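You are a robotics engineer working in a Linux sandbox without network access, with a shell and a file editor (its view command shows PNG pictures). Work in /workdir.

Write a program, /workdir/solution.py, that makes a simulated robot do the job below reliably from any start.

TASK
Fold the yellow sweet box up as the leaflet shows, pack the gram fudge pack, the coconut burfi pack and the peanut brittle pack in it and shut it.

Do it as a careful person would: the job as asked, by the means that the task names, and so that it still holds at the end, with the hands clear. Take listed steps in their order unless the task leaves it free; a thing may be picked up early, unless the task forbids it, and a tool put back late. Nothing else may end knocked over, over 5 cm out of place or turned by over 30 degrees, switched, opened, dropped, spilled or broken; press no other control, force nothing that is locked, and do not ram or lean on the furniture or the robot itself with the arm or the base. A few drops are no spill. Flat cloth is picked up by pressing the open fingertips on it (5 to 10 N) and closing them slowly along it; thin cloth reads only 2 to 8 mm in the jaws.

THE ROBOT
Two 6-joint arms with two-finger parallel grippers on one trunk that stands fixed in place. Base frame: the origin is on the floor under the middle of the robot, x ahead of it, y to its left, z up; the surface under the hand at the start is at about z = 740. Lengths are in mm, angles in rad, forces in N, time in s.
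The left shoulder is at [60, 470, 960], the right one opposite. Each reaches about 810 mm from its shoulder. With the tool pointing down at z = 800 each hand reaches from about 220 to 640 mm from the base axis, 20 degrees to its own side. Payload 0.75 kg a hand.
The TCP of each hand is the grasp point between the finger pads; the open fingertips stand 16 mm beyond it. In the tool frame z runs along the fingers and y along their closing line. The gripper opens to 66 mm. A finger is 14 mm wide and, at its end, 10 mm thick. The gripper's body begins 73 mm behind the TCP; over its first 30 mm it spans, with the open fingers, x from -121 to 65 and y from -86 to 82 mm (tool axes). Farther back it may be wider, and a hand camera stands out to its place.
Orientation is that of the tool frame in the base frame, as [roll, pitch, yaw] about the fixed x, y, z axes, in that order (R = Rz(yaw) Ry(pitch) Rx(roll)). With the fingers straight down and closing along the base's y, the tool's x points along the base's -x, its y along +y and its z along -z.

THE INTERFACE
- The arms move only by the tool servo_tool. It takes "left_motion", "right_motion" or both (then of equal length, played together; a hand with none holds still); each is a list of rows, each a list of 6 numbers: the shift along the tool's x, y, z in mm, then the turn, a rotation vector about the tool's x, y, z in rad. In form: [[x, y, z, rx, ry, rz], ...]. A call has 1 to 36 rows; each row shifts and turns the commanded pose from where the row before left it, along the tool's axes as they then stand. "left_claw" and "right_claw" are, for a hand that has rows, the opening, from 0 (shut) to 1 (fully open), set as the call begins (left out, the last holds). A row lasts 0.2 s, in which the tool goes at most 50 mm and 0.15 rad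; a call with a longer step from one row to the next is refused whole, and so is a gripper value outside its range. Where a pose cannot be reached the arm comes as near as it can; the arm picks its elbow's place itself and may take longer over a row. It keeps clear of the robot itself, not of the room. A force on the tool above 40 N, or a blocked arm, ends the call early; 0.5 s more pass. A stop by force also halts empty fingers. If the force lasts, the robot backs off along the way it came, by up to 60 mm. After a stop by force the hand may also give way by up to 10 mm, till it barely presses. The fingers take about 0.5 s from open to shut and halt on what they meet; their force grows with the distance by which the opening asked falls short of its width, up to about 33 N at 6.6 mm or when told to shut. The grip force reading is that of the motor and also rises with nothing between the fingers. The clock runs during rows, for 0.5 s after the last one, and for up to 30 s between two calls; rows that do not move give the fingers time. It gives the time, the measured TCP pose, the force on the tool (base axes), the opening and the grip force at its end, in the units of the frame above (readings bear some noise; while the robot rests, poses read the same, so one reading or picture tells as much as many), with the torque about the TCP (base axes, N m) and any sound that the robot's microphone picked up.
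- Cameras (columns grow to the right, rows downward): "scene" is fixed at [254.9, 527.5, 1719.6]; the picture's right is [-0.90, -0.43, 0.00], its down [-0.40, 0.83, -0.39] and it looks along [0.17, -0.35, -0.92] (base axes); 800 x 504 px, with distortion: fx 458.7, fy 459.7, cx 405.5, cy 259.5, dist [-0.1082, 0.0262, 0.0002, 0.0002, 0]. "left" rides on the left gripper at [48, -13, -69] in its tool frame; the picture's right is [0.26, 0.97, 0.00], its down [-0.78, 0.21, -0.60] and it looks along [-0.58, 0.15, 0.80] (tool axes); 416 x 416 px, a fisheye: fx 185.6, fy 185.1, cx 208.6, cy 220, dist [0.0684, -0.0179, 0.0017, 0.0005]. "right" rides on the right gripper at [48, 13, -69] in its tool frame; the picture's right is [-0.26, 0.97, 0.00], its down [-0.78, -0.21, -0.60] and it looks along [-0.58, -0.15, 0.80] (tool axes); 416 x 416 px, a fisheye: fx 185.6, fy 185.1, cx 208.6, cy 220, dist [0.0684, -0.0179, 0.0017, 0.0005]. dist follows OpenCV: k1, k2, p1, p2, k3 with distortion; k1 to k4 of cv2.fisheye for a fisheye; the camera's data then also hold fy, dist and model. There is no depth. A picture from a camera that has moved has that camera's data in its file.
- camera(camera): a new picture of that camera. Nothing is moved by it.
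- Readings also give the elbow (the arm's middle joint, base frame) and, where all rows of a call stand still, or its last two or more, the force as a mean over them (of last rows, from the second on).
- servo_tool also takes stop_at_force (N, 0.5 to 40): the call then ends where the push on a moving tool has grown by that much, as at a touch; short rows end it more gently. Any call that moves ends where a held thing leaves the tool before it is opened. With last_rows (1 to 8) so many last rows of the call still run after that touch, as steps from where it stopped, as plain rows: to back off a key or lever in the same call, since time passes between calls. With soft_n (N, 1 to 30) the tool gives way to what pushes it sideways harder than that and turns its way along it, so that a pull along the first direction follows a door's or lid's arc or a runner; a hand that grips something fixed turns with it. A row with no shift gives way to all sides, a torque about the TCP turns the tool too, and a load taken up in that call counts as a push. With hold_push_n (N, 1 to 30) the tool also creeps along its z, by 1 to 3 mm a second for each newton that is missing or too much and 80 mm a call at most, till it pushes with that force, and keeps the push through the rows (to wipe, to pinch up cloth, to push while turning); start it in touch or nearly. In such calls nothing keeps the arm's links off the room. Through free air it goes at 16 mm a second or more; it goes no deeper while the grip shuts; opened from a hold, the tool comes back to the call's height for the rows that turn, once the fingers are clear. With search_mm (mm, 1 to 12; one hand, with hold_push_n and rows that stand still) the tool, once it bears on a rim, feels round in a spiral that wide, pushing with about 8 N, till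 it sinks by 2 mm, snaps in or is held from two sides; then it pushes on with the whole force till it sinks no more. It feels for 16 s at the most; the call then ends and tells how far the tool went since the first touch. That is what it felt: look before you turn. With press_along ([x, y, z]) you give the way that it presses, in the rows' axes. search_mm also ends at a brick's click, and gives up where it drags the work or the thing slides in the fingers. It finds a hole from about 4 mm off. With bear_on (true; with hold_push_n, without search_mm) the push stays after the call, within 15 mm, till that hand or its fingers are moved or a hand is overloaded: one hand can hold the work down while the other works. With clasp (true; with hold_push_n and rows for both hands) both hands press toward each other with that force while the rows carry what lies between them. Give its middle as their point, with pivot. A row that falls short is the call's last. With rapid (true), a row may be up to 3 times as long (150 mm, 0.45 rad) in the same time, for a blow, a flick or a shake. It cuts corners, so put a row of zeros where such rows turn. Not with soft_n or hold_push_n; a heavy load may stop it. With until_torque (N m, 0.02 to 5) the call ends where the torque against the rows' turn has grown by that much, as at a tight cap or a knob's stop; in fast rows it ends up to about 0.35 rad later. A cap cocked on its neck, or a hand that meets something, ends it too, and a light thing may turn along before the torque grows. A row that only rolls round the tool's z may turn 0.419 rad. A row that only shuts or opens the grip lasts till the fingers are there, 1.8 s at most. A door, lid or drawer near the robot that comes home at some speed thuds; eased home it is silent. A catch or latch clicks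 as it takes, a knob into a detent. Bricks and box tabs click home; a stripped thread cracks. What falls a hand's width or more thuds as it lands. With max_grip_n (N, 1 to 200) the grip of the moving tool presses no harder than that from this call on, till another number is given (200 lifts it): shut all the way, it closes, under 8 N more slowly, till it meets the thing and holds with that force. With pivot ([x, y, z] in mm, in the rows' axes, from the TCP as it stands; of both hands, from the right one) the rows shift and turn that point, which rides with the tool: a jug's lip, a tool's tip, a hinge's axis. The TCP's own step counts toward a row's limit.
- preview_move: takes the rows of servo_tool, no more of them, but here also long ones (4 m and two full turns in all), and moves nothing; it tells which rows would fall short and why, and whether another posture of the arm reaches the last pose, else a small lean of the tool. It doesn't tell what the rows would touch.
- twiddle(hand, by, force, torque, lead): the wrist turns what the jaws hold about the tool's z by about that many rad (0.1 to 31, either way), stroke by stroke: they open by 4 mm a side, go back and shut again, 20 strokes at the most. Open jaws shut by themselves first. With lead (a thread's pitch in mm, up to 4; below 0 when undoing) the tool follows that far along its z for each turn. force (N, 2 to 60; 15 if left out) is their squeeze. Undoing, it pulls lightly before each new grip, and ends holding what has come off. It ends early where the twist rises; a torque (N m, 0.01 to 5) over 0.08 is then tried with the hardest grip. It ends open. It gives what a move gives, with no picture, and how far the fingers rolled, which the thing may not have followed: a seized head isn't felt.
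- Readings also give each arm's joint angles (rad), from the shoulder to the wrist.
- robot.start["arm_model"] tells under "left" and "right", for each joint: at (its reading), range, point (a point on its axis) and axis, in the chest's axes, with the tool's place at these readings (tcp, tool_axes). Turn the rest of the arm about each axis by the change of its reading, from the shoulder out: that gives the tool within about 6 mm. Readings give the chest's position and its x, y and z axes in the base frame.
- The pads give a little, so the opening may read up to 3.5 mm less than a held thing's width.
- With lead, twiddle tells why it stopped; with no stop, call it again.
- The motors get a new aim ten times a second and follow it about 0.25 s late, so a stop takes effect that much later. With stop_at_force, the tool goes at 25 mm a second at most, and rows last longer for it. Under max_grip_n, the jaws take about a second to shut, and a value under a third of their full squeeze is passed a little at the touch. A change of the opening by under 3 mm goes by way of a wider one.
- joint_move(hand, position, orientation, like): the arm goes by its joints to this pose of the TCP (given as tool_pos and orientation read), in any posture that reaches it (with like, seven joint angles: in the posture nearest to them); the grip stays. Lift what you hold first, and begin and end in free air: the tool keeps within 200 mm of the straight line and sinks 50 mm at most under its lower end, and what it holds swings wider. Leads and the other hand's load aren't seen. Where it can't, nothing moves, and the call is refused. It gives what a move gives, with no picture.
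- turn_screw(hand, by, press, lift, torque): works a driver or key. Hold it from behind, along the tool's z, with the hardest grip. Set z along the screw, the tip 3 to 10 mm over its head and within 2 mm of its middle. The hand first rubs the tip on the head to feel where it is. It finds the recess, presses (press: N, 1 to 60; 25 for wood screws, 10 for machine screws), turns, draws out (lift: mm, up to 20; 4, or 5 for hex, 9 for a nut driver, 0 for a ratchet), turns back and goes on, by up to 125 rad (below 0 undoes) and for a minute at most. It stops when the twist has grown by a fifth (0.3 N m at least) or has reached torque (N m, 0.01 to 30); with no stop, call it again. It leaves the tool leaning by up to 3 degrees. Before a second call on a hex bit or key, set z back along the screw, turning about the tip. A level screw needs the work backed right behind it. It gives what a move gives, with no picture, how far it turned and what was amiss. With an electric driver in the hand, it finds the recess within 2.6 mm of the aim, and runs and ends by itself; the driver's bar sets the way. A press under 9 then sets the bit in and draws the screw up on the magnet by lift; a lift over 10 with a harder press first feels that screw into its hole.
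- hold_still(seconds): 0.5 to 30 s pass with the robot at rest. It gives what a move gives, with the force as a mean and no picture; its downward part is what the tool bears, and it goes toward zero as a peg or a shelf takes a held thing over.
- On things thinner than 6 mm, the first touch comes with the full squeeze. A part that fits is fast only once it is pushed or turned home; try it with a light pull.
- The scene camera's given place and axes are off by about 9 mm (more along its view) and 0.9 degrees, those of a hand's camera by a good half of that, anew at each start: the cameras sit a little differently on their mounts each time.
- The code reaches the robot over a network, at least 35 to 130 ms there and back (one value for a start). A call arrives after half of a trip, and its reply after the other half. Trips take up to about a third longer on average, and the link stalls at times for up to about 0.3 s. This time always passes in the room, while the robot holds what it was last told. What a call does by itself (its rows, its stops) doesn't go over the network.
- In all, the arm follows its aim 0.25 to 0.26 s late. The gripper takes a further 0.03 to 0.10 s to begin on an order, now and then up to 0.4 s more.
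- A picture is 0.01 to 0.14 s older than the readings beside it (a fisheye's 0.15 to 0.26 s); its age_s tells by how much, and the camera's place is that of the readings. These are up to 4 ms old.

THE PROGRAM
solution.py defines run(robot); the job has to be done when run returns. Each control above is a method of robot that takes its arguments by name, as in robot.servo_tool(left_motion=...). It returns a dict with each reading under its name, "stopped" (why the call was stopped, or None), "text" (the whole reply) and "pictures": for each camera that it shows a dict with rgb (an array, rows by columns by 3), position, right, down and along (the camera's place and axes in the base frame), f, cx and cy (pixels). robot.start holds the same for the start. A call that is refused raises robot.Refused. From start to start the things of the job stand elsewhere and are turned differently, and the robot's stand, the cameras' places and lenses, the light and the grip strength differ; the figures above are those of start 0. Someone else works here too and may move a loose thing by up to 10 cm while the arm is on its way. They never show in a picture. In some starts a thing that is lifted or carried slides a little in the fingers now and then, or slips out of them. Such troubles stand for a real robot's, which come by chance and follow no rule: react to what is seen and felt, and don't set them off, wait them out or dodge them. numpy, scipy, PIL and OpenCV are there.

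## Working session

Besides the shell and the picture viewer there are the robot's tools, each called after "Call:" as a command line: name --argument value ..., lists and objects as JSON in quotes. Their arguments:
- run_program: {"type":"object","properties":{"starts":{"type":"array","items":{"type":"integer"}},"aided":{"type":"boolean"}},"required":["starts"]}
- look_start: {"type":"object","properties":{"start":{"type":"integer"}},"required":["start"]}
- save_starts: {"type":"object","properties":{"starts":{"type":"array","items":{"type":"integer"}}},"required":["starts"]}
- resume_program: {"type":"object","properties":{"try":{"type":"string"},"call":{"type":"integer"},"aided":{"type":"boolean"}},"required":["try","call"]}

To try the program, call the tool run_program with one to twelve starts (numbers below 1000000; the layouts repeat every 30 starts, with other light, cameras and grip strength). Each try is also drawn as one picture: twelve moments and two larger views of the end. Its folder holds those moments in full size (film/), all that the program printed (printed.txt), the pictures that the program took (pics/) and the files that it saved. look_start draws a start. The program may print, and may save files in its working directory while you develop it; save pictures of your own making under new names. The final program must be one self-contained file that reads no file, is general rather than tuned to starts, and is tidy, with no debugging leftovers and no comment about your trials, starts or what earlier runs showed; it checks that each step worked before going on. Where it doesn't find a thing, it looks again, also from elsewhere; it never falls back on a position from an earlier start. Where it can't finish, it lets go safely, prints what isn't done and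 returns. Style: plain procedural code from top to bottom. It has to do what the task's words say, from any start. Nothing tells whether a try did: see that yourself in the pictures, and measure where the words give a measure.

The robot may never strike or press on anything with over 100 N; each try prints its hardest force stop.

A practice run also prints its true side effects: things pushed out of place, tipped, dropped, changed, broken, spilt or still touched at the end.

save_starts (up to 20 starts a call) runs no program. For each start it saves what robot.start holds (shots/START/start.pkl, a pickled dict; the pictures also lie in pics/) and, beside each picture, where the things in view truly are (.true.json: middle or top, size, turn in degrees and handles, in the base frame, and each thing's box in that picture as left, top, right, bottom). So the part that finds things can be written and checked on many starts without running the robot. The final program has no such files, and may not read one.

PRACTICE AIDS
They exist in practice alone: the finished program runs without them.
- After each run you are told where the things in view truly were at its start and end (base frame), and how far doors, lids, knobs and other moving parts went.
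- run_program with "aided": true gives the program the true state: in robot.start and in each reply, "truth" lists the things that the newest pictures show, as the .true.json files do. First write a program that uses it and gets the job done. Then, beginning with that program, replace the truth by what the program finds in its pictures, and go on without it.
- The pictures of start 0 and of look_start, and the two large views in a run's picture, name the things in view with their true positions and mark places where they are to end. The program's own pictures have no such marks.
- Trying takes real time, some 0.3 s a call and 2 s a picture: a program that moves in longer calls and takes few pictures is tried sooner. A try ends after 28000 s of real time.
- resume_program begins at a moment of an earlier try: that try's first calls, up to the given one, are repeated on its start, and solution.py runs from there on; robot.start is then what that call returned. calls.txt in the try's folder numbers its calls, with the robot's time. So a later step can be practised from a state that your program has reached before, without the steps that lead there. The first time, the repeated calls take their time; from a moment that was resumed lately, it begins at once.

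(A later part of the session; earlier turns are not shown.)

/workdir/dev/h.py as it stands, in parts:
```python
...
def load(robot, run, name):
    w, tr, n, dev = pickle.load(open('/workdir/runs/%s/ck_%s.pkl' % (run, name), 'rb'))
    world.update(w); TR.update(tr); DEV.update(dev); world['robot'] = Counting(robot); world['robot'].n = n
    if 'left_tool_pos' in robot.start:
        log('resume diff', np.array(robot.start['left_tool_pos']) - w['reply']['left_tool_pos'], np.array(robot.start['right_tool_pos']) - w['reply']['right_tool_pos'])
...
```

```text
truly, at the start (base frame, mm): yellow sweet box middle [351.0, 272.0, 741.0], turned -110.0 degrees; gram fudge pack middle [468.0, -126.0, 753.0], turned 95.0 degrees; yellow sweet box inside top [355.0, 270.0, 742.0], turned -110.0 degrees; coconut burfi pack middle [393.0, -130.0, 753.0], turned 90.0 degrees; peanut brittle pack middle [318.0, -134.0, 753.0], turned 94.0 degrees; small steel tray middle [393.0, -130.0, 744.0], turned 93.0 degrees; yellow sweet box right inner wall middle [278.0, 74.0, 741.0], turned to 0.0 degrees (shut 90.0, open 0.0); yellow sweet box right wall top middle [291.0, 110.0, 741.0], turned to 0.0 degrees (shut 90.0, open 0.0); yellow sweet box right back ear middle [399.0, 124.0, 741.0], turned to 0.0 degrees (shut 90.0, open 0.0); yellow sweet box front wall middle [260.0, 306.0, 741.0], turned to 0.0 degrees (shut 90.0, open 0.0); yellow sweet box right outer wall middle [305.0, 146.0, 741.0], turned to 0.0 degrees (shut 90.0, open 0.0); yellow sweet box right lid wing middle [493.0, 96.0, 741.0], turned to 0.0 degrees (shut 90.0, open 0.0); yellow sweet box back wall middle [443.0, 238.0, 741.0], turned to -0.0 degrees (shut 90.0, open 0.0); yellow sweet box right front ear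 middle [219.0, 191.0, 741.0], turned to -0.0 degrees (shut 90.0, open 0.0); yellow sweet box left outer wall middle [398.0, 397.0, 741.0], turned to -0.0 degrees (shut 90.0, open 0.0); yellow sweet box left front ear middle [304.0, 419.0, 741.0], turned to -0.0 degrees (shut 90.0, open 0.0)
truly, at the end (base frame, mm): orange t-shirt middle [339.0, 762.0, 778.0]; small steel tray middle [393.0, -130.0, 744.0], turned 93.0 degrees; yellow sweet box left wall top middle [391.0, 441.0, 814.0], turned to 94.4 degrees (shut 90.0, open 0.0); yellow sweet box left outer wall middle [390.0, 444.0, 778.0], turned to 89.7 degrees (shut 90.0, open 0.0); yellow sweet box left lid wing middle [394.0, 434.0, 784.0], turned to 90.4 degrees (shut 90.0, open 0.0); yellow sweet box left inner wall middle [392.0, 438.0, 778.0], turned to 85.0 degrees (shut 90.0, open 0.0); blue plastic basin middle [445.0, 757.0, 765.0], turned -90.0 degrees; yellow sweet box lid middle [427.0, 354.0, 812.0], turned to 91.0 degrees (shut 90.0, open 0.0); checked towel middle [543.0, 765.0, 769.0]; yellow sweet box front wall middle [368.0, 329.0, 777.0], turned to 85.0 degrees (shut 90.0, open 0.0); yellow sweet box tuck flap middle [373.0, 331.0, 776.0], turned to 88.5 degrees (shut 90.0, open 0.0); yellow sweet box back wall middle [483.0, 377.0, 778.0], turned to 91.1 degrees (shut 90.0, open 0.0)
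truly, parts that move: yellow sweet box right inner wall turns from 90 (shut) to 0 (open) degrees: 0 at the start, 0 to 108.5 on the way, 85.7 at the end; yellow sweet box right wall top turns from 90 (shut) to 0 (open) degrees: 0 at the start, -0.6 to 96.2 on the way, 93.7 at the end; yellow sweet box right back ear turns from 90 (shut) to 0 (open) degrees: 0 at the start, -63.4 to 147.7 on the way, 89.6 at the end; yellow sweet box front wall turns from 90 (shut) to 0 (open) degrees: 0 at the start, 0 to 143.6 on the way, 85 at the end; yellow sweet box right outer wall turns from 90 (shut) to 0 (open) degrees: 0 at the start, -1.7 to 92.2 on the way, 89.6 at the end; yellow sweet box right lid wing turns from 90 (shut) to 0 (open) degrees: 0 at the start, 0 to 161.5 on the way, 93.5 at the end; yellow sweet box back wall turns from 90 (shut) to 0 (open) degrees: -0 at the start, -0 to 91.1 on the way, 91.1 at the end; yellow sweet box right front ear turns from 90 (shut) to 0 (open) degrees: -0 at the start, -11.2 to 163.8 on the way, 89.5 at the end

start 42: the program ran to its end; ended at 1932 s after 955 calls; force stops 0; side effects: none; picture: runs/072_start42/film.png
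truly, at the start (base frame, mm): yellow sweet box middle [332.0, 341.0, 741.0], turned -93.0 degrees; gram fudge pack middle [470.0, -55.0, 753.0], turned 95.0 degrees; yellow sweet box inside top [336.0, 341.0, 742.0], turned -93.0 degrees; coconut burfi pack middle [396.0, -59.0, 753.0], turned 90.0 degrees; peanut brittle pack middle [321.0, -63.0, 753.0], turned 94.0 degrees; small steel tray middle [396.0, -59.0, 744.0], turned 93.0 degrees; yellow sweet box right inner wall middle [322.0, 130.0, 741.0], turned to 0.0 degrees (shut 90.0, open 0.0); yellow sweet box right wall top middle [324.0, 169.0, 741.0], turned to 0.0 degrees (shut 90.0, open 0.0); yellow sweet box left outer wall middle [338.0, 475.0, 741.0], turned to -0.0 degrees (shut 90.0, open 0.0); yellow sweet box back wall middle [429.0, 337.0, 741.0], turned to -0.0 degrees (shut 90.0, open 0.0); yellow sweet box left back ear middle [433.0, 458.0, 741.0], turned to 0.0 degrees (shut 90.0, open 0.0); yellow sweet box front wall middle [235.0, 346.0, 741.0], turned to 0.0 degrees (shut 90.0, open 0.0); yellow sweet box left wall top middle [340.0, 514.0, 741.0], turned to 0.0 degrees (shut 90.0, open 0.0); yellow sweet box left front ear middle [241.0, 467.0, 741.0], turned to -0.0 degrees (shut 90.0, open 0.0); yellow sweet box right outer wall middle [326.0, 208.0, 741.0], turned to 0.0 degrees (shut 90.0, open 0.0); yellow sweet box left inner wall middle [341.0, 552.0, 741.0], turned to 0.0 degrees (shut 90.0, open 0.0)
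truly, at the end (base frame, mm): orange t-shirt middle [339.0, 812.0, 778.0]; small steel tray middle [395.0, -59.0, 744.0], turned 93.0 degrees; yellow sweet box left wall top middle [392.0, 448.0, 813.0], turned to 95.3 degrees (shut 90.0, open 0.0); yellow sweet box left outer wall middle [391.0, 450.0, 778.0], turned to 89.7 degrees (shut 90.0, open 0.0); yellow sweet box left inner wall middle [393.0, 445.0, 777.0], turned to 84.1 degrees (shut 90.0, open 0.0); yellow sweet box left lid wing middle [396.0, 440.0, 784.0], turned to 94.2 degrees (shut 90.0, open 0.0); blue plastic basin middle [445.0, 807.0, 765.0], turned -90.0 degrees; yellow sweet box lid middle [431.0, 362.0, 812.0], turned to 91.0 degrees (shut 90.0, open 0.0); yellow sweet box front wall middle [373.0, 335.0, 777.0], turned to 85.1 degrees (shut 90.0, open 0.0); yellow sweet box tuck flap middle [377.0, 337.0, 776.0], turned to 88.5 degrees (shut 90.0, open 0.0); yellow sweet box back wall middle [486.0, 387.0, 778.0], turned to 91.0 degrees (shut 90.0, open 0.0); checked towel middle [543.0, 815.0, 769.0]
truly, parts that move: yellow sweet box right inner wall turns from 90 (shut) to 0 (open) degrees: 0 at the start, 0 to 109.1 on the way, 85.7 at the end; yellow sweet box right wall top turns from 90 (shut) to 0 (open) degrees: 0 at the start, -0.5 to 98.9 on the way, 93.7 at the end; yellow sweet box left outer wall turns from 90 (shut) to 0 (open) degrees: -0 at the start, -0 to 90.9 on the way, 89.7 at the end; yellow sweet box back wall turns from 90 (shut) to 0 (open) degrees: -0 at the start, -0 to 91.1 on the way, 91 at the end; yellow sweet box left back ear turns from 90 (shut) to 0 (open) degrees: 0 at the start, -66.6 to 154.1 on the way, 89.6 at the end; yellow sweet box front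 wall turns from 90 (shut) to 0 (open) degrees: 0 at the start, 0 to 145.1 on the way, 85.1 at the end; yellow sweet box left wall top turns from 90 (shut) to 0 (open) degrees: 0 at the start, -0.3 to 97.5 on the way, 95.3 at the end; yellow sweet box left front ear turns from 90 (shut) to 0 (open) degrees: -0 at the start, -14.4 to 148.3 on the way, 89.5 at the end

start 56: the program ran to its end; ended at 1846 s after 921 calls; force stops 1, the hardest at 40 N; side effects: none; picture: runs/072_start56/film.png
truly, at the start (base frame, mm): yellow sweet box middle [347.0, 380.0, 741.0], turned -78.0 degrees; gram fudge pack middle [457.0, -81.0, 753.0], turned -60.0 degrees; yellow sweet box inside top [351.0, 381.0, 742.0], turned -78.0 degrees; coconut burfi pack middle [523.0, -45.0, 753.0], turned -65.0 degrees; peanut brittle pack middle [589.0, -9.0, 753.0], turned -61.0 degrees; yellow sweet box back wall middle [442.0, 400.0, 741.0], turned to 0.0 degrees (shut 90.0, open 0.0); yellow sweet box right outer wall middle [375.0, 249.0, 741.0], turned to 0.0 degrees (shut 90.0, open 0.0); yellow sweet box right back ear middle [466.0, 281.0, 741.0], turned to 0.0 degrees (shut 90.0, open 0.0); yellow sweet box front wall middle [252.0, 359.0, 741.0], turned to 0.0 degrees (shut 90.0, open 0.0); yellow sweet box right wall top middle [383.0, 211.0, 741.0], turned to 0.0 degrees (shut 90.0, open 0.0); yellow sweet box right front ear middle [278.0, 241.0, 741.0], turned to -0.0 degrees (shut 90.0, open 0.0); yellow sweet box lid middle [536.0, 421.0, 741.0], turned to 0.0 degrees (shut 90.0, open 0.0); yellow sweet box left outer wall middle [318.0, 510.0, 741.0], turned to 0.0 degrees (shut 90.0, open 0.0); yellow sweet box left back ear middle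 [415.0, 519.0, 741.0], turned to 0.0 degrees (shut 90.0, open 0.0); yellow sweet box right inner wall middle [391.0, 174.0, 741.0], turned to 0.0 degrees (shut 90.0, open 0.0); yellow sweet box right lid wing middle [561.0, 309.0, 741.0], turned to 0.0 degrees (shut 90.0, open 0.0)
truly, at the end (base frame, mm): orange t-shirt middle [389.0, 812.0, 778.0]; yellow sweet box left wall top middle [391.0, 440.0, 813.0], turned to 95.3 degrees (shut 90.0, open 0.0); yellow sweet box left outer wall middle [390.0, 442.0, 778.0], turned to 89.7 degrees (shut 90.0, open 0.0); yellow sweet box left lid wing middle [394.0, 434.0, 784.0], turned to 89.2 degrees (shut 90.0, open 0.0); yellow sweet box left inner wall middle [393.0, 437.0, 778.0], turned to 84.1 degrees (shut 90.0, open 0.0); small steel tray middle [523.0, -45.0, 744.0], turned -62.0 degrees; blue plastic basin middle [495.0, 807.0, 765.0], turned -90.0 degrees; yellow sweet box lid middle [427.0, 352.0, 812.0], turned to 91.0 degrees (shut 90.0, open 0.0); yellow sweet box front wall middle [367.0, 328.0, 777.0], turned to 85.1 degrees (shut 90.0, open 0.0); yellow sweet box tuck flap middle [372.0, 330.0, 776.0], turned to 88.5 degrees (shut 90.0, open 0.0); yellow sweet box back wall middle [483.0, 375.0, 778.0], turned to 91.1 degrees (shut 90.0, open 0.0); checked towel middle [593.0, 815.0, 769.0]
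truly, parts that move: yellow sweet box back wall turns from 90 (shut) to 0 (open) degrees: 0 at the start, -0.1 to 134.2 on the way, 91.1 at the end; yellow sweet box right outer wall turns from 90 (shut) to 0 (open) degrees: 0 at the start, -4.4 to 90.4 on the way, 89.6 at the end; yellow sweet box right back ear turns from 90 (shut) to 0 (open) degrees: 0 at the start, -57.4 to 149.1 on the way, 89.5 at the end; yellow sweet box front wall turns from 90 (shut) to 0 (open) degrees: 0 at the start, 0 to 147.9 on the way, 85.1 at the end; yellow sweet box right wall top turns from 90 (shut) to 0 (open) degrees: 0 at the start, -0.5 to 95.9 on the way, 92.9 at the end; yellow sweet box right front ear turns from 90 (shut) to 0 (open) degrees: -0 at the start, -22.6 to 164.3 on the way, 89.6 at the end; yellow sweet box lid turns from 90 (shut) to 0 (open) degrees: 0 at the start, -36.1 to 91.1 on the way, 91 at the end; yellow sweet box left outer wall turns from 90 (shut) to 0 (open) degrees: 0 at the start, 0 to 90.4 on the way, 89.7 at the end

start 59: the program ran to its end; ended at 1891 s after 938 calls; force stops 1, the hardest at 40 N; side effects: none; picture: runs/072_start59/film.png
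truly, at the start (base frame, mm): yellow sweet box middle [401.0, 309.0, 741.0], turned -76.0 degrees; gram fudge pack middle [587.0, -8.0, 753.0], turned 128.0 degrees; yellow sweet box inside top [405.0, 310.0, 742.0], turned -76.0 degrees; coconut burfi pack middle [527.0, -52.0, 753.0], turned 123.0 degrees; peanut brittle pack middle [466.0, -96.0, 753.0], turned 127.0 degrees; small steel tray middle [527.0, -52.0, 744.0], turned 126.0 degrees; yellow sweet box right inner wall middle [451.0, 104.0, 741.0], turned to 0.0 degrees (shut 90.0, open 0.0); yellow sweet box left back ear middle [466.0, 450.0, 741.0], turned to 0.0 degrees (shut 90.0, open 0.0); yellow sweet box back wall middle [496.0, 332.0, 741.0], turned to -0.0 degrees (shut 90.0, open 0.0); yellow sweet box left outer wall middle [370.0, 439.0, 741.0], turned to 0.0 degrees (shut 90.0, open 0.0); yellow sweet box left wall top middle [361.0, 477.0, 741.0], turned to 0.0 degrees (shut 90.0, open 0.0); yellow sweet box right wall top middle [442.0, 141.0, 741.0], turned to 0.0 degrees (shut 90.0, open 0.0); yellow sweet box left lid wing middle [563.0, 466.0, 741.0], turned to 0.0 degrees (shut 90.0, open 0.0); yellow sweet box right front ear middle [336.0, 168.0, 741.0], turned to -0.0 degrees (shut 90.0, open 0.0); yellow sweet box lid middle [590.0, 354.0, 741.0], turned to -0.0 degrees (shut 90.0, open 0.0); yellow sweet box left inner wall middle [352.0, 514.0, 741.0], turned to 0.0 degrees (shut 90.0, open 0.0)
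truly, at the end (base frame, mm): yellow sweet box left wall top middle [389.0, 442.0, 813.0], turned to 95.3 degrees (shut 90.0, open 0.0); yellow sweet box left outer wall middle [388.0, 445.0, 778.0], turned to 89.7 degrees (shut 90.0, open 0.0); yellow sweet box left lid wing middle [393.0, 436.0, 784.0], turned to 90.6 degrees (shut 90.0, open 0.0); yellow sweet box left inner wall middle [391.0, 439.0, 778.0], turned to 84.1 degrees (shut 90.0, open 0.0); orange t-shirt middle [439.0, 812.0, 778.0]; small steel tray middle [527.0, -52.0, 744.0], turned 126.0 degrees; yellow sweet box lid middle [427.0, 356.0, 812.0], turned to 91.0 degrees (shut 90.0, open 0.0); yellow sweet box front wall middle [368.0, 330.0, 777.0], turned to 85.8 degrees (shut 90.0, open 0.0); yellow sweet box tuck flap middle [372.0, 332.0, 776.0], turned to 88.6 degrees (shut 90.0, open 0.0); yellow sweet box back wall middle [482.0, 380.0, 778.0], turned to 91.1 degrees (shut 90.0, open 0.0); blue plastic basin middle [545.0, 807.0, 765.0], turned -90.0 degrees
truly, parts that move: yellow sweet box right inner wall turns from 90 (shut) to 0 (open) degrees: 0 at the start, 0 to 109.7 on the way, 86.2 at the end; yellow sweet box left back ear turns from 90 (shut) to 0 (open) degrees: 0 at the start, -56.8 to 151.4 on the way, 89.6 at the end; yellow sweet box back wall turns from 90 (shut) to 0 (open) degrees: -0 at the start, -0 to 134 on the way, 91.1 at the end; yellow sweet box left outer wall turns from 90 (shut) to 0 (open) degrees: 0 at the start, -0.2 to 91 on the way, 89.7 at the end; yellow sweet box left wall top turns from 90 (shut) to 0 (open) degrees: 0 at the start, -0.3 to 95.7 on the way, 95.3 at the end; yellow sweet box right wall top turns from 90 (shut) to 0 (open) degrees: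 0 at the start, -0.5 to 96.2 on the way, 93.2 at the end; yellow sweet box left lid wing turns from 90 (shut) to 0 (open) degrees: 0 at the start, -42.4 to 153.2 on the way, 90.6 at the end; yellow sweet box right front ear turns from 90 (shut) to 0 (open) degrees: -0 at the start, -14.6 to 163.7 on the way, 89.5 at the end

start 71: the program ran to its end; ended at 2125 s after 1049 calls; force stops 2, the hardest at 40 N; side effects: sweets tray was pushed out of place; picture: runs/072_start71/film.png
truly, at the start (base frame, mm): yellow sweet box middle [307.0, 236.0, 741.0], turned -101.0 degrees; gram fudge pack middle [560.0, -67.0, 753.0], turned 75.0 degrees; yellow sweet box inside top [311.0, 235.0, 742.0], turned -101.0 degrees; coconut burfi pack middle [489.0, -45.0, 753.0], turned 70.0 degrees; peanut brittle pack middle [417.0, -23.0, 753.0], turned 74.0 degrees; yellow sweet box right inner wall middle [265.0, 29.0, 741.0], turned to 0.0 degrees (shut 90.0, open 0.0); yellow sweet box right wall top middle [273.0, 67.0, 741.0], turned to 0.0 degrees (shut 90.0, open 0.0); yellow sweet box right back ear middle [377.0, 98.0, 741.0], turned to 0.0 degrees (shut 90.0, open 0.0); small steel tray middle [489.0, -45.0, 744.0], turned 73.0 degrees; yellow sweet box right outer wall middle [281.0, 105.0, 741.0], turned to 0.0 degrees (shut 90.0, open 0.0); yellow sweet box right lid wing middle [475.0, 85.0, 741.0], turned to 0.0 degrees (shut 90.0, open 0.0); yellow sweet box back wall middle [403.0, 217.0, 741.0], turned to -0.0 degrees (shut 90.0, open 0.0); yellow sweet box left back ear middle [425.0, 337.0, 741.0], turned to 0.0 degrees (shut 90.0, open 0.0); yellow sweet box left outer wall middle [333.0, 367.0, 741.0], turned to -0.0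 degrees (shut 90.0, open 0.0); yellow sweet box lid middle [497.0, 198.0, 741.0], turned to -0.0 degrees (shut 90.0, open 0.0); yellow sweet box right front ear middle [189.0, 136.0, 741.0], turned to -0.0 degrees (shut 90.0, open 0.0)
truly, at the end (base frame, mm): yellow sweet box left wall top middle [380.0, 452.0, 814.0], turned to 95.0 degrees (shut 90.0, open 0.0); orange t-shirt middle [339.0, 812.0, 778.0]; yellow sweet box left outer wall middle [379.0, 455.0, 778.0], turned to 89.7 degrees (shut 90.0, open 0.0); yellow sweet box left lid wing middle [384.0, 446.0, 784.0], turned to 89.7 degrees (shut 90.0, open 0.0); yellow sweet box left inner wall middle [382.0, 449.0, 778.0], turned to 84.4 degrees (shut 90.0, open 0.0); small steel tray middle [544.0, -68.0, 744.0], turned 55.0 degrees; blue plastic basin middle [445.0, 807.0, 765.0], turned -90.0 degrees; yellow sweet box lid middle [421.0, 367.0, 812.0], turned to 91.0 degrees (shut 90.0, open 0.0); yellow sweet box front wall middle [363.0, 339.0, 777.0], turned to 85.1 degrees (shut 90.0, open 0.0); yellow sweet box back wall middle [476.0, 393.0, 778.0], turned to 91.1 degrees (shut 90.0, open 0.0); checked towel middle [543.0, 815.0, 769.0]; yellow sweet box right wall top middle [462.0, 282.0, 814.0], turned to 93.2 degrees (shut 90.0, open 0.0)
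truly, parts that move: yellow sweet box right inner wall turns from 90 (shut) to 0 (open) degrees: 0 at the start, -0.1 to 108.9 on the way, 86.2 at the end; yellow sweet box right wall top turns from 90 (shut) to 0 (open) degrees: 0 at the start, -0.7 to 95.9 on the way, 93.2 at the end; yellow sweet box right back ear turns from 90 (shut) to 0 (open) degrees: 0 at the start, -60.4 to 152 on the way, 89.6 at the end; yellow sweet box right outer wall turns from 90 (shut) to 0 (open) degrees: 0 at the start, -3.6 to 90.4 on the way, 89.6 at the end; yellow sweet box right lid wing turns from 90 (shut) to 0 (open) degrees: 0 at the start, 0 to 158.5 on the way, 92.1 at the end; yellow sweet box back wall turns from 90 (shut) to 0 (open) degrees: -0 at the start, -0 to 91.1 on the way, 91.1 at the end; yellow sweet box left back ear turns from 90 (shut) to 0 (open) degrees: 0 at the start, -60.4 to 146.1 on the way, 89.6 at the end; yellow sweet box left outer wall turns from 90 (shut) to 0 (open) degrees: -0 at the start, -0 to 90.4 on the way, 89.7 at the end

start 75: the program ran to its end; ended at 1918 s after 982 calls; force stops 0; side effects: none; picture: runs/072_start75/film.png
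truly, at the start (base frame, mm): yellow sweet box middle [308.0, 333.0, 741.0], turned -87.0 degrees; gram fudge pack middle [476.0, -79.0, 753.0], turned 107.0 degrees; yellow sweet box inside top [312.0, 334.0, 742.0], turned -87.0 degrees; coconut burfi pack middle [404.0, -99.0, 753.0], turned 102.0 degrees; peanut brittle pack middle [331.0, -119.0, 753.0], turned 106.0 degrees; small steel tray middle [404.0, -99.0, 744.0], turned 105.0 degrees; yellow sweet box back wall middle [405.0, 339.0, 741.0], turned to -0.0 degrees (shut 90.0, open 0.0); yellow sweet box left back ear middle [397.0, 460.0, 741.0], turned to 0.0 degrees (shut 90.0, open 0.0); yellow sweet box left outer wall middle [301.0, 467.0, 741.0], turned to 0.0 degrees (shut 90.0, open 0.0); yellow sweet box front wall middle [211.0, 328.0, 741.0], turned to 0.0 degrees (shut 90.0, open 0.0); yellow sweet box right back ear middle [410.0, 217.0, 741.0], turned to 0.0 degrees (shut 90.0, open 0.0); yellow sweet box right outer wall middle [315.0, 200.0, 741.0], turned to 0.0 degrees (shut 90.0, open 0.0); yellow sweet box lid middle [501.0, 344.0, 741.0], turned to -0.0 degrees (shut 90.0, open 0.0); yellow sweet box right inner wall middle [319.0, 123.0, 741.0], turned to 0.0 degrees (shut 90.0, open 0.0); yellow sweet box left wall top middle [299.0, 506.0, 741.0], turned to 0.0 degrees (shut 90.0, open 0.0); yellow sweet box left front ear middle [205.0, 450.0, 741.0], turned to -0.0 degrees (shut 90.0, open 0.0)
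truly, at the end (base frame, mm): orange t-shirt middle [338.0, 762.0, 778.0]; small steel tray middle [404.0, -99.0, 744.0], turned 105.0 degrees; yellow sweet box left wall top middle [395.0, 436.0, 814.0], turned to 94.9 degrees (shut 90.0, open 0.0); blue plastic basin middle [445.0, 757.0, 765.0], turned -90.0 degrees; yellow sweet box left outer wall middle [394.0, 439.0, 778.0], turned to 89.7 degrees (shut 90.0, open 0.0); yellow sweet box left inner wall middle [396.0, 433.0, 778.0], turned to 84.5 degrees (shut 90.0, open 0.0); yellow sweet box left lid wing middle [398.0, 428.0, 784.0], turned to 92.8 degrees (shut 90.0, open 0.0); checked towel middle [543.0, 765.0, 769.0]; yellow sweet box lid middle [427.0, 347.0, 812.0], turned to 91.0 degrees (shut 90.0, open 0.0); yellow sweet box front wall middle [367.0, 325.0, 777.0], turned to 85.0 degrees (shut 90.0, open 0.0); yellow sweet box tuck flap middle [371.0, 327.0, 776.0], turned to 88.5 degrees (shut 90.0, open 0.0); yellow sweet box back wall middle [484.0, 368.0, 778.0], turned to 91.1 degrees (shut 90.0, open 0.0)
truly, parts that move: yellow sweet box back wall turns from 90 (shut) to 0 (open) degrees: -0 at the start, -0.1 to 91.1 on the way, 91.1 at the end; yellow sweet box left back ear turns from 90 (shut) to 0 (open) degrees: 0 at the start, -68.5 to 152.4 on the way, 89.6 at the end; yellow sweet box left outer wall turns from 90 (shut) to 0 (open) degrees: 0 at the start, -0.9 to 92.6 on the way, 89.7 at the end; yellow sweet box front wall turns from 90 (shut) to 0 (open) degrees: 0 at the start, 0 to 142.5 on the way, 85 at the end; yellow sweet box right back ear turns from 90 (shut) to 0 (open) degrees: 0 at the start, -68.5 to 144.9 on the way, 89.6 at the end; yellow sweet box right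 outer wall turns from 90 (shut) to 0 (open) degrees: 0 at the start, -1.9 to 91.6 on the way, 89.6 at the end; yellow sweet box lid turns from 90 (shut) to 0 (open) degrees: -0 at the start, -36.7 to 91 on the way, 91 at the end; yellow sweet box right inner wall turns from 90 (shut) to 0 (open) degrees: 0 at the start, 0 to 109.9 on the way, 90.1 at the end

start 76: the program ran to its end; ended at 2061 s after 1066 calls; force stops 0; side effects: none; picture: runs/072_start76/film.png
truly, at the start (base frame, mm): yellow sweet box middle [414.0, 272.0, 741.0], turned -85.0 degrees; gram fudge pack middle [582.0, -118.0, 753.0], turned 118.0 degrees; yellow sweet box inside top [418.0, 272.0, 742.0], turned -85.0 degrees; coconut burfi pack middle [514.0, -151.0, 753.0], turned 113.0 degrees; peanut brittle pack middle [447.0, -184.0, 753.0], turned 117.0 degrees; yellow sweet box front wall middle [317.0, 263.0, 741.0], turned to 0.0 degrees (shut 90.0, open 0.0); yellow sweet box right front ear middle [330.0, 142.0, 741.0], turned to -0.0 degrees (shut 90.0, open 0.0); yellow sweet box right outer wall middle [426.0, 139.0, 741.0], turned to 0.0 degrees (shut 90.0, open 0.0); yellow sweet box right wall top middle [430.0, 100.0, 741.0], turned to 0.0 degrees (shut 90.0, open 0.0); yellow sweet box back wall middle [511.0, 281.0, 741.0], turned to 0.0 degrees (shut 90.0, open 0.0); yellow sweet box left front ear middle [307.0, 384.0, 741.0], turned to -0.0 degrees (shut 90.0, open 0.0); yellow sweet box right inner wall middle [433.0, 62.0, 741.0], turned to 0.0 degrees (shut 90.0, open 0.0); yellow sweet box right back ear middle [521.0, 159.0, 741.0], turned to 0.0 degrees (shut 90.0, open 0.0); small steel tray middle [514.0, -151.0, 744.0], turned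 116.0 degrees; yellow sweet box left outer wall middle [402.0, 405.0, 741.0], turned to 0.0 degrees (shut 90.0, open 0.0); yellow sweet box left wall top middle [398.0, 444.0, 741.0], turned to 0.0 degrees (shut 90.0, open 0.0)
truly, at the end (base frame, mm): yellow sweet box left wall top middle [383.0, 440.0, 813.0], turned to 95.2 degrees (shut 90.0, open 0.0); orange t-shirt middle [439.0, 762.0, 778.0]; yellow sweet box left outer wall middle [382.0, 443.0, 778.0], turned to 89.7 degrees (shut 90.0, open 0.0); small steel tray middle [514.0, -151.0, 744.0], turned 116.0 degrees; yellow sweet box left lid wing middle [387.0, 432.0, 784.0], turned to 92.5 degrees (shut 90.0, open 0.0); yellow sweet box left inner wall middle [385.0, 437.0, 778.0], turned to 84.2 degrees (shut 90.0, open 0.0); yellow sweet box lid middle [418.0, 352.0, 812.0], turned to 90.8 degrees (shut 90.0, open 0.0); yellow sweet box tuck flap middle [363.0, 330.0, 777.0], turned to 88.8 degrees (shut 90.0, open 0.0); yellow sweet box front wall middle [358.0, 328.0, 777.0], turned to 85.1 degrees (shut 90.0, open 0.0); blue plastic basin middle [545.0, 757.0, 765.0], turned -90.0 degrees; yellow sweet box back wall middle [475.0, 375.0, 778.0], turned to 91.1 degrees (shut 90.0, open 0.0)
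truly, parts that move: yellow sweet box front wall turns from 90 (shut) to 0 (open) degrees: 0 at the start, -0.1 to 145.1 on the way, 85.1 at the end; yellow sweet box right front ear turns from 90 (shut) to 0 (open) degrees: -0 at the start, -14.3 to 164.1 on the way, 89.7 at the end; yellow sweet box right outer wall turns from 90 (shut) to 0 (open) degrees: 0 at the start, -2.5 to 90.4 on the way, 89.6 at the end; yellow sweet box right wall top turns from 90 (shut) to 0 (open) degrees: 0 at the start, -0.6 to 95.6 on the way, 93.4 at the end; yellow sweet box back wall turns from 90 (shut) to 0 (open) degrees: 0 at the start, 0 to 91.1 on the way, 91.1 at the end; yellow sweet box left front ear turns from 90 (shut) to 0 (open) degrees: -0 at the start, -14.3 to 148.1 on the way, 89.5 at the end; yellow sweet box right inner wall turns from 90 (shut) to 0 (open) degrees: 0 at the start, 0 to 109.9 on the way, 86 at the end; yellow sweet box right back ear turns from 90 (shut) to 0 (open) degrees: 0 at the start, -62 to 149.7 on the way, 89.6 at the end

start 85: the program ran to its end; ended at 1947 s after 908 calls; force stops 0; side effects: none; picture: runs/072_start85/film.png
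truly, at the start (base frame, mm): yellow sweet box middle [369.0, 338.0, 741.0], turned -116.0 degrees; gram fudge pack middle [553.0, -5.0, 753.0], turned 93.0 degrees; yellow sweet box inside top [373.0, 336.0, 742.0], turned -116.0 degrees; coconut burfi pack middle [478.0, -7.0, 753.0], turned 88.0 degrees; peanut brittle pack middle [403.0, -8.0, 753.0], turned 92.0 degrees; small steel tray middle [478.0, -7.0, 744.0], turned 91.0 degrees; yellow sweet box left outer wall middle [427.0, 458.0, 741.0], turned to 0.0 degrees (shut 90.0, open 0.0); yellow sweet box left back ear middle [509.0, 405.0, 741.0], turned to 0.0 degrees (shut 90.0, open 0.0); yellow sweet box back wall middle [457.0, 295.0, 741.0], turned to -0.0 degrees (shut 90.0, open 0.0); yellow sweet box right inner wall middle [277.0, 148.0, 741.0], turned to 0.0 degrees (shut 90.0, open 0.0); yellow sweet box left wall top middle [444.0, 493.0, 741.0], turned to 0.0 degrees (shut 90.0, open 0.0); yellow sweet box right wall top middle [294.0, 182.0, 741.0], turned to 0.0 degrees (shut 90.0, open 0.0); yellow sweet box right back ear middle [403.0, 186.0, 741.0], turned to 0.0 degrees (shut 90.0, open 0.0); yellow sweet box left front ear middle [336.0, 489.0, 741.0], turned to -0.0 degrees (shut 90.0, open 0.0); yellow sweet box front wall middle [282.0, 380.0, 741.0], turned to 0.0 degrees (shut 90.0, open 0.0); yellow sweet box left inner wall middle [461.0, 528.0, 741.0], turned to 0.0 degrees (shut 90.0, open 0.0)
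truly, at the end (base frame, mm): yellow sweet box middle [401.0, 344.0, 741.0], turned -67.0 degrees; orange t-shirt middle [339.0, 812.0, 778.0]; yellow sweet box left wall top middle [364.0, 431.0, 813.0], turned to 95.3 degrees (shut 90.0, open 0.0); yellow sweet box left outer wall middle [362.0, 434.0, 778.0], turned to 89.7 degrees (shut 90.0, open 0.0); yellow sweet box left lid wing middle [367.0, 424.0, 784.0], turned to 91.0 degrees (shut 90.0, open 0.0); yellow sweet box left inner wall middle [365.0, 428.0, 777.0], turned to 84.1 degrees (shut 90.0, open 0.0); blue plastic basin middle [445.0, 807.0, 765.0], turned -90.0 degrees; small steel tray middle [485.0, 11.0, 744.0], turned 99.0 degrees; yellow sweet box lid middle [401.0, 344.0, 812.0], turned to 91.0 degrees (shut 90.0, open 0.0); yellow sweet box tuck flap middle [346.0, 321.0, 776.0], turned to 88.5 degrees (shut 90.0, open 0.0); yellow sweet box front wall middle [342.0, 319.0, 777.0], turned to 85.2 degrees (shut 90.0, open 0.0); yellow sweet box back wall middle [456.0, 368.0, 778.0], turned to 91.0 degrees (shut 90.0, open 0.0); checked towel middle [543.0, 815.0, 769.0]
truly, parts that move: yellow sweet box left outer wall turns from 90 (shut) to 0 (open) degrees: 0 at the start, -0.5 to 90.5 on the way, 89.7 at the end; yellow sweet box left back ear turns from 90 (shut) to 0 (open) degrees: 0 at the start, -60.7 to 154.5 on the way, 89.6 at the end; yellow sweet box back wall turns from 90 (shut) to 0 (open) degrees: -0 at the start, -0 to 91.1 on the way, 91 at the end; yellow sweet box right inner wall turns from 90 (shut) to 0 (open) degrees: 0 at the start, 0 to 109 on the way, 85.9 at the end; yellow sweet box left wall top turns from 90 (shut) to 0 (open) degrees: 0 at the start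, -0.3 to 100.1 on the way, 95.3 at the end; yellow sweet box right wall top turns from 90 (shut) to 0 (open) degrees: 0 at the start, -0.7 to 98.6 on the way, 93.5 at the end; yellow sweet box right back ear turns from 90 (shut) to 0 (open) degrees: 0 at the start, -60.7 to 146.2 on the way, 89.6 at the end; yellow sweet box left front ear turns from 90 (shut) to 0 (open) degrees: -0 at the start, -25.3 to 152.6 on the way, 89.5 at the end

start 88: the program ran to its end; ended at 1858 s after 936 calls; force stops 0; side effects: none; picture: runs/072_start88/film.png
truly, at the start (base frame, mm): yellow sweet box middle [342.0, 204.0, 741.0], turned -71.0 degrees; gram fudge pack middle [558.0, -57.0, 753.0], turned 117.0 degrees; yellow sweet box inside top [345.0, 205.0, 742.0], turned -71.0 degrees; coconut burfi pack middle [489.0, -88.0, 753.0], turned 112.0 degrees; peanut brittle pack middle [421.0, -119.0, 753.0], turned 116.0 degrees; yellow sweet box back wall middle [434.0, 236.0, 741.0], turned to -0.0 degrees (shut 90.0, open 0.0); yellow sweet box left back ear middle [393.0, 351.0, 741.0], turned to 0.0 degrees (shut 90.0, open 0.0); yellow sweet box left outer wall middle [298.0, 330.0, 741.0], turned to -0.0 degrees (shut 90.0, open 0.0); yellow sweet box left wall top middle [285.0, 367.0, 741.0], turned to 0.0 degrees (shut 90.0, open 0.0); yellow sweet box right inner wall middle [410.0, 5.0, 741.0], turned to 0.0 degrees (shut 90.0, open 0.0); yellow sweet box front wall middle [250.0, 172.0, 741.0], turned to 0.0 degrees (shut 90.0, open 0.0); yellow sweet box lid middle [525.0, 267.0, 741.0], turned to -0.0 degrees (shut 90.0, open 0.0); small steel tray middle [489.0, -88.0, 744.0], turned 115.0 degrees; yellow sweet box right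 wall top middle [398.0, 41.0, 741.0], turned to 0.0 degrees (shut 90.0, open 0.0); yellow sweet box left lid wing middle [488.0, 376.0, 741.0], turned to 0.0 degrees (shut 90.0, open 0.0); yellow sweet box left front ear middle [211.0, 288.0, 741.0], turned to -0.0 degrees (shut 90.0, open 0.0)
truly, at the end (base frame, mm): yellow sweet box middle [421.0, 353.0, 741.0], turned -65.0 degrees; orange t-shirt middle [339.0, 762.0, 778.0]; yellow sweet box left wall top middle [382.0, 439.0, 813.0], turned to 95.3 degrees (shut 90.0, open 0.0); small steel tray middle [489.0, -88.0, 744.0], turned 115.0 degrees; yellow sweet box left outer wall middle [380.0, 442.0, 778.0], turned to 89.7 degrees (shut 90.0, open 0.0); yellow sweet box left lid wing middle [386.0, 432.0, 784.0], turned to 92.8 degrees (shut 90.0, open 0.0); blue plastic basin middle [445.0, 757.0, 765.0], turned -90.0 degrees; yellow sweet box lid middle [421.0, 353.0, 812.0], turned to 91.0 degrees (shut 90.0, open 0.0); checked towel middle [543.0, 765.0, 769.0]; yellow sweet box front wall middle [363.0, 326.0, 777.0], turned to 85.2 degrees (shut 90.0, open 0.0); yellow sweet box tuck flap middle [368.0, 328.0, 776.0], turned to 88.5 degrees (shut 90.0, open 0.0); yellow sweet box back wall middle [476.0, 379.0, 778.0], turned to 91.1 degrees (shut 90.0, open 0.0)
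truly, parts that move: yellow sweet box back wall turns from 90 (shut) to 0 (open) degrees: -0 at the start, -0 to 91.1 on the way, 91.1 at the end; yellow sweet box left back ear turns from 90 (shut) to 0 (open) degrees: 0 at the start, -70 to 156.9 on the way, 89.6 at the end; yellow sweet box left outer wall turns from 90 (shut) to 0 (open) degrees: -0 at the start, -0 to 90.8 on the way, 89.7 at the end; yellow sweet box left wall top turns from 90 (shut) to 0 (open) degrees: 0 at the start, -0.2 to 97.3 on the way, 95.3 at the end; yellow sweet box right inner wall turns from 90 (shut) to 0 (open) degrees: 0 at the start, 0 to 109.7 on the way, 85.7 at the end; yellow sweet box front wall turns from 90 (shut) to 0 (open) degrees: 0 at the start, 0 to 145.7 on the way, 85.2 at the end; yellow sweet box lid turns from 90 (shut) to 0 (open) degrees: -0 at the start, -36.7 to 91 on the way, 91 at the end; yellow sweet box right wall top turns from 90 (shut) to 0 (open) degrees: 0 at the start, -0.7 to 96.8 on the way, 93.7 at the end
```

```bash
cd /workdir; ./sl runs/072_start71 150; for s in 32 35 56 59; do echo == $s; grep STOP runs/072_start$s/log.txt; done; cat runs/072_start*/printed.txt | grep -v '^$' | head
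```

```text
== 32
  STOP 902 row 8 (left hand): the held thing left the tool;  pack_box>put_in
  STOP 923 row 5 (left hand): the force on the tool passed its limit at 40 N  pack_box>put_in>take
== 35
  STOP 482 row 1 (left hand): the force on the tool passed its limit at 40 N  fold_side>roll_side>set_grip
  STOP 669 row 2 (left hand): the held thing left the tool;  fold_side>roll_side
== 56
  STOP 179 row 3 (left hand): the force on the tool passed its limit at 40 N  raise_walls>move_box>slide_toward>slide
  STOP 405 row 2 (left hand): the held thing left the tool;  fold_side>roll_side
  STOP 605 row 2 (left hand): the held thing left the tool;  fold_side>roll_side
  STOP 608 row 2 (left hand): the held thing left the tool;  fold_side>roll_side
== 59
  STOP 431 row 2 (left hand): the force on the tool passed its limit at 40 N  fold_side>roll_side
  STOP 621 row 2 (left hand): the held thing left the tool;  fold_side>roll_sidegrep: /workdir/runs/runs/072_start71/log.txt: No such file or directory
```

View /workdir/runs/072_start71/film.png

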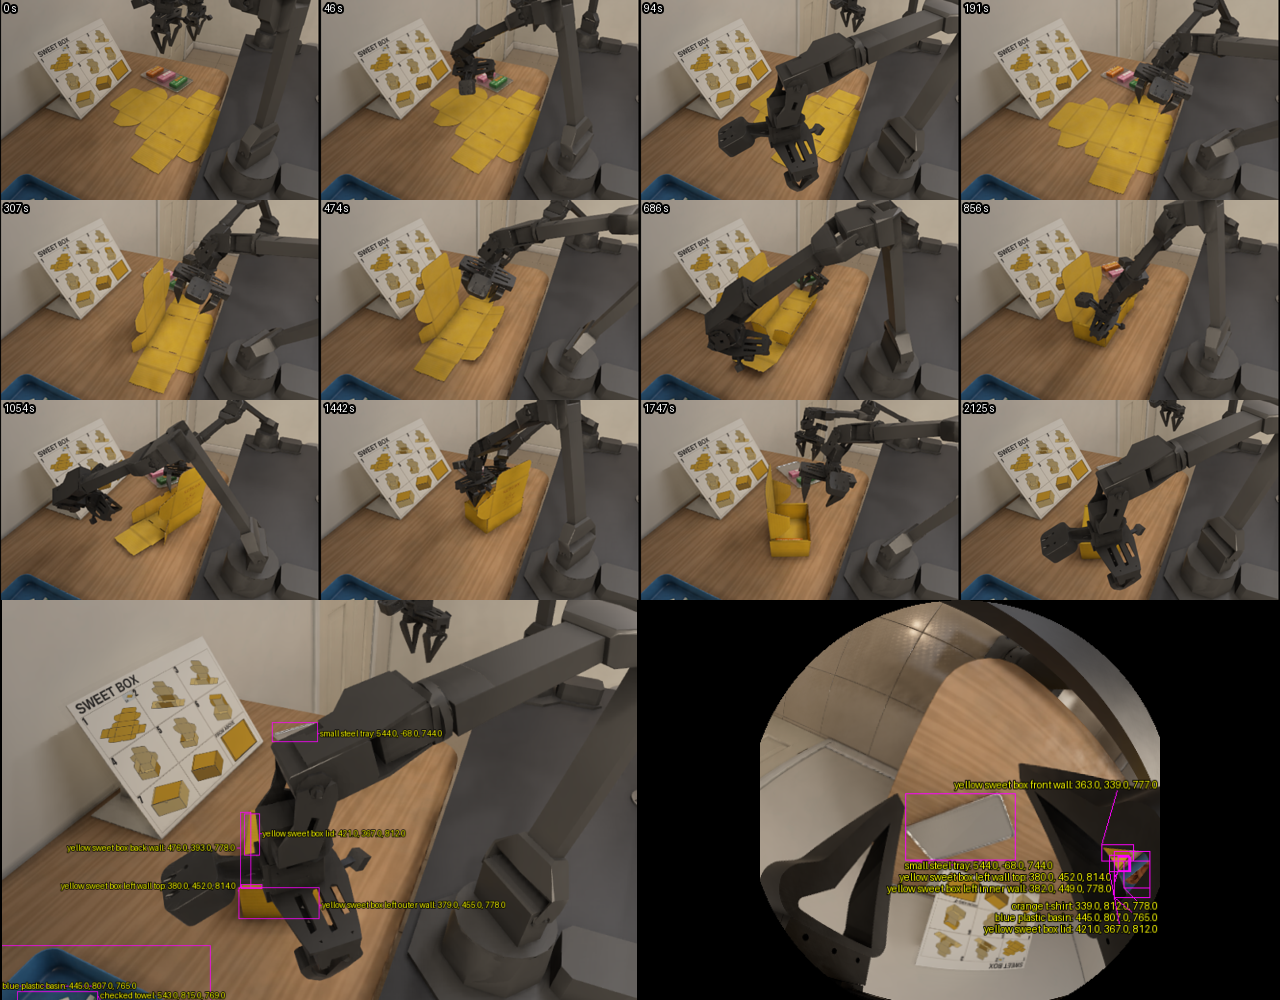

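```bash
cd /workdir && ./sl 072_start71 150; python3 - <<'E'
import pickle,glob
for f in sorted(glob.glob('/workdir/runs/072_start71/ck_*.pkl')):
    w,tr,n,dev=pickle.load(open(f,'rb'))
    t=tr.get('small steel tray'); print(f[-6:-4],n,t['n'],[int(v) for v in t['centre']],t['yaw'],end=' | ')
E
```

```text
(308 sl h lift_wing of_back [STOP182] sl [STOP211] sl sl h lift_front of_front fi fi LF RF n_front CT ROLL seat fi carry h fi fi LF LF LF RF CT ROLL s
01 67 67 [489, -45, 744] 73.0 | 02 98 74 [489, -45, 744] 73.0 | 03 113 113 [489, -45, 744] 73.0 | 04 134 134 [489, -45, 744] 73.0 | 05 162 162 [489, -45, 744] 73.0 | 06 194 194 [523, -53, 744] 61.0 | 07 223 223 [537, -58, 744] 56.0 | 08 252 252 [543, -61, 744] 54.0 | 09 267 267 [543, -64, 744] 54.0 | 10 287 287 [543, -66, 744] 55.0 | 11 306 306 [543, -66, 744] 55.0 | 12 322 322 [543, -67, 744] 55.0 | 13 338 338 [543, -67, 744] 55.0 | 14 359 359 [543, -68, 744] 55.0 | 15 378 378 [543, -68, 744] 55.0 | 16 393 393 [543, -68, 744] 55.0 | 17 418 418 [543, -68, 744] 55.0 | 18 452 452 [544, -68, 744] 55.0 | 19 469 469 [544, -68, 744] 55.0 | 20 485 485 [544, -68, 744] 55.0 | 21 507 487 [544, -68, 744] 55.0 | 22 522 487 [544, -68, 744] 55.0 | 23 537 487 [544, -68, 744] 55.0 | 24 552 487 [544, -68, 744] 55.0 | 25 572 487 [544, -68, 744] 55.0 | 26 592 487 [544, -68, 744] 55.0 | 27 612 487 [544, -68, 744] 55.0 | 28 629 487 [544, -68, 744] 55.0 | 29 654 487 [544, -68, 744] 55.0 | 30 688 487 [544, -68, 744] 55.0 | 31 705 487 [544, -68, 744] 55.0 | 32 720 487 [544, -68, 744] 55.0 | 33 743 487 [544, -68, 744] 55.0 | 34 795 786 [544, -68, 744] 55.0 | 35 840 817 [544, -68, 744] 55.0 | 36 908 885 [544, -68, 744] 55.0 | 37 978 953 [544, -68, 744] 55.0 | 38 991 953 [544, -68, 744] 55.0 | 39 1012 953 [544, -68, 744] 55.0 | 40 1041 953 [544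, -68, 744] 55.0 | 
```

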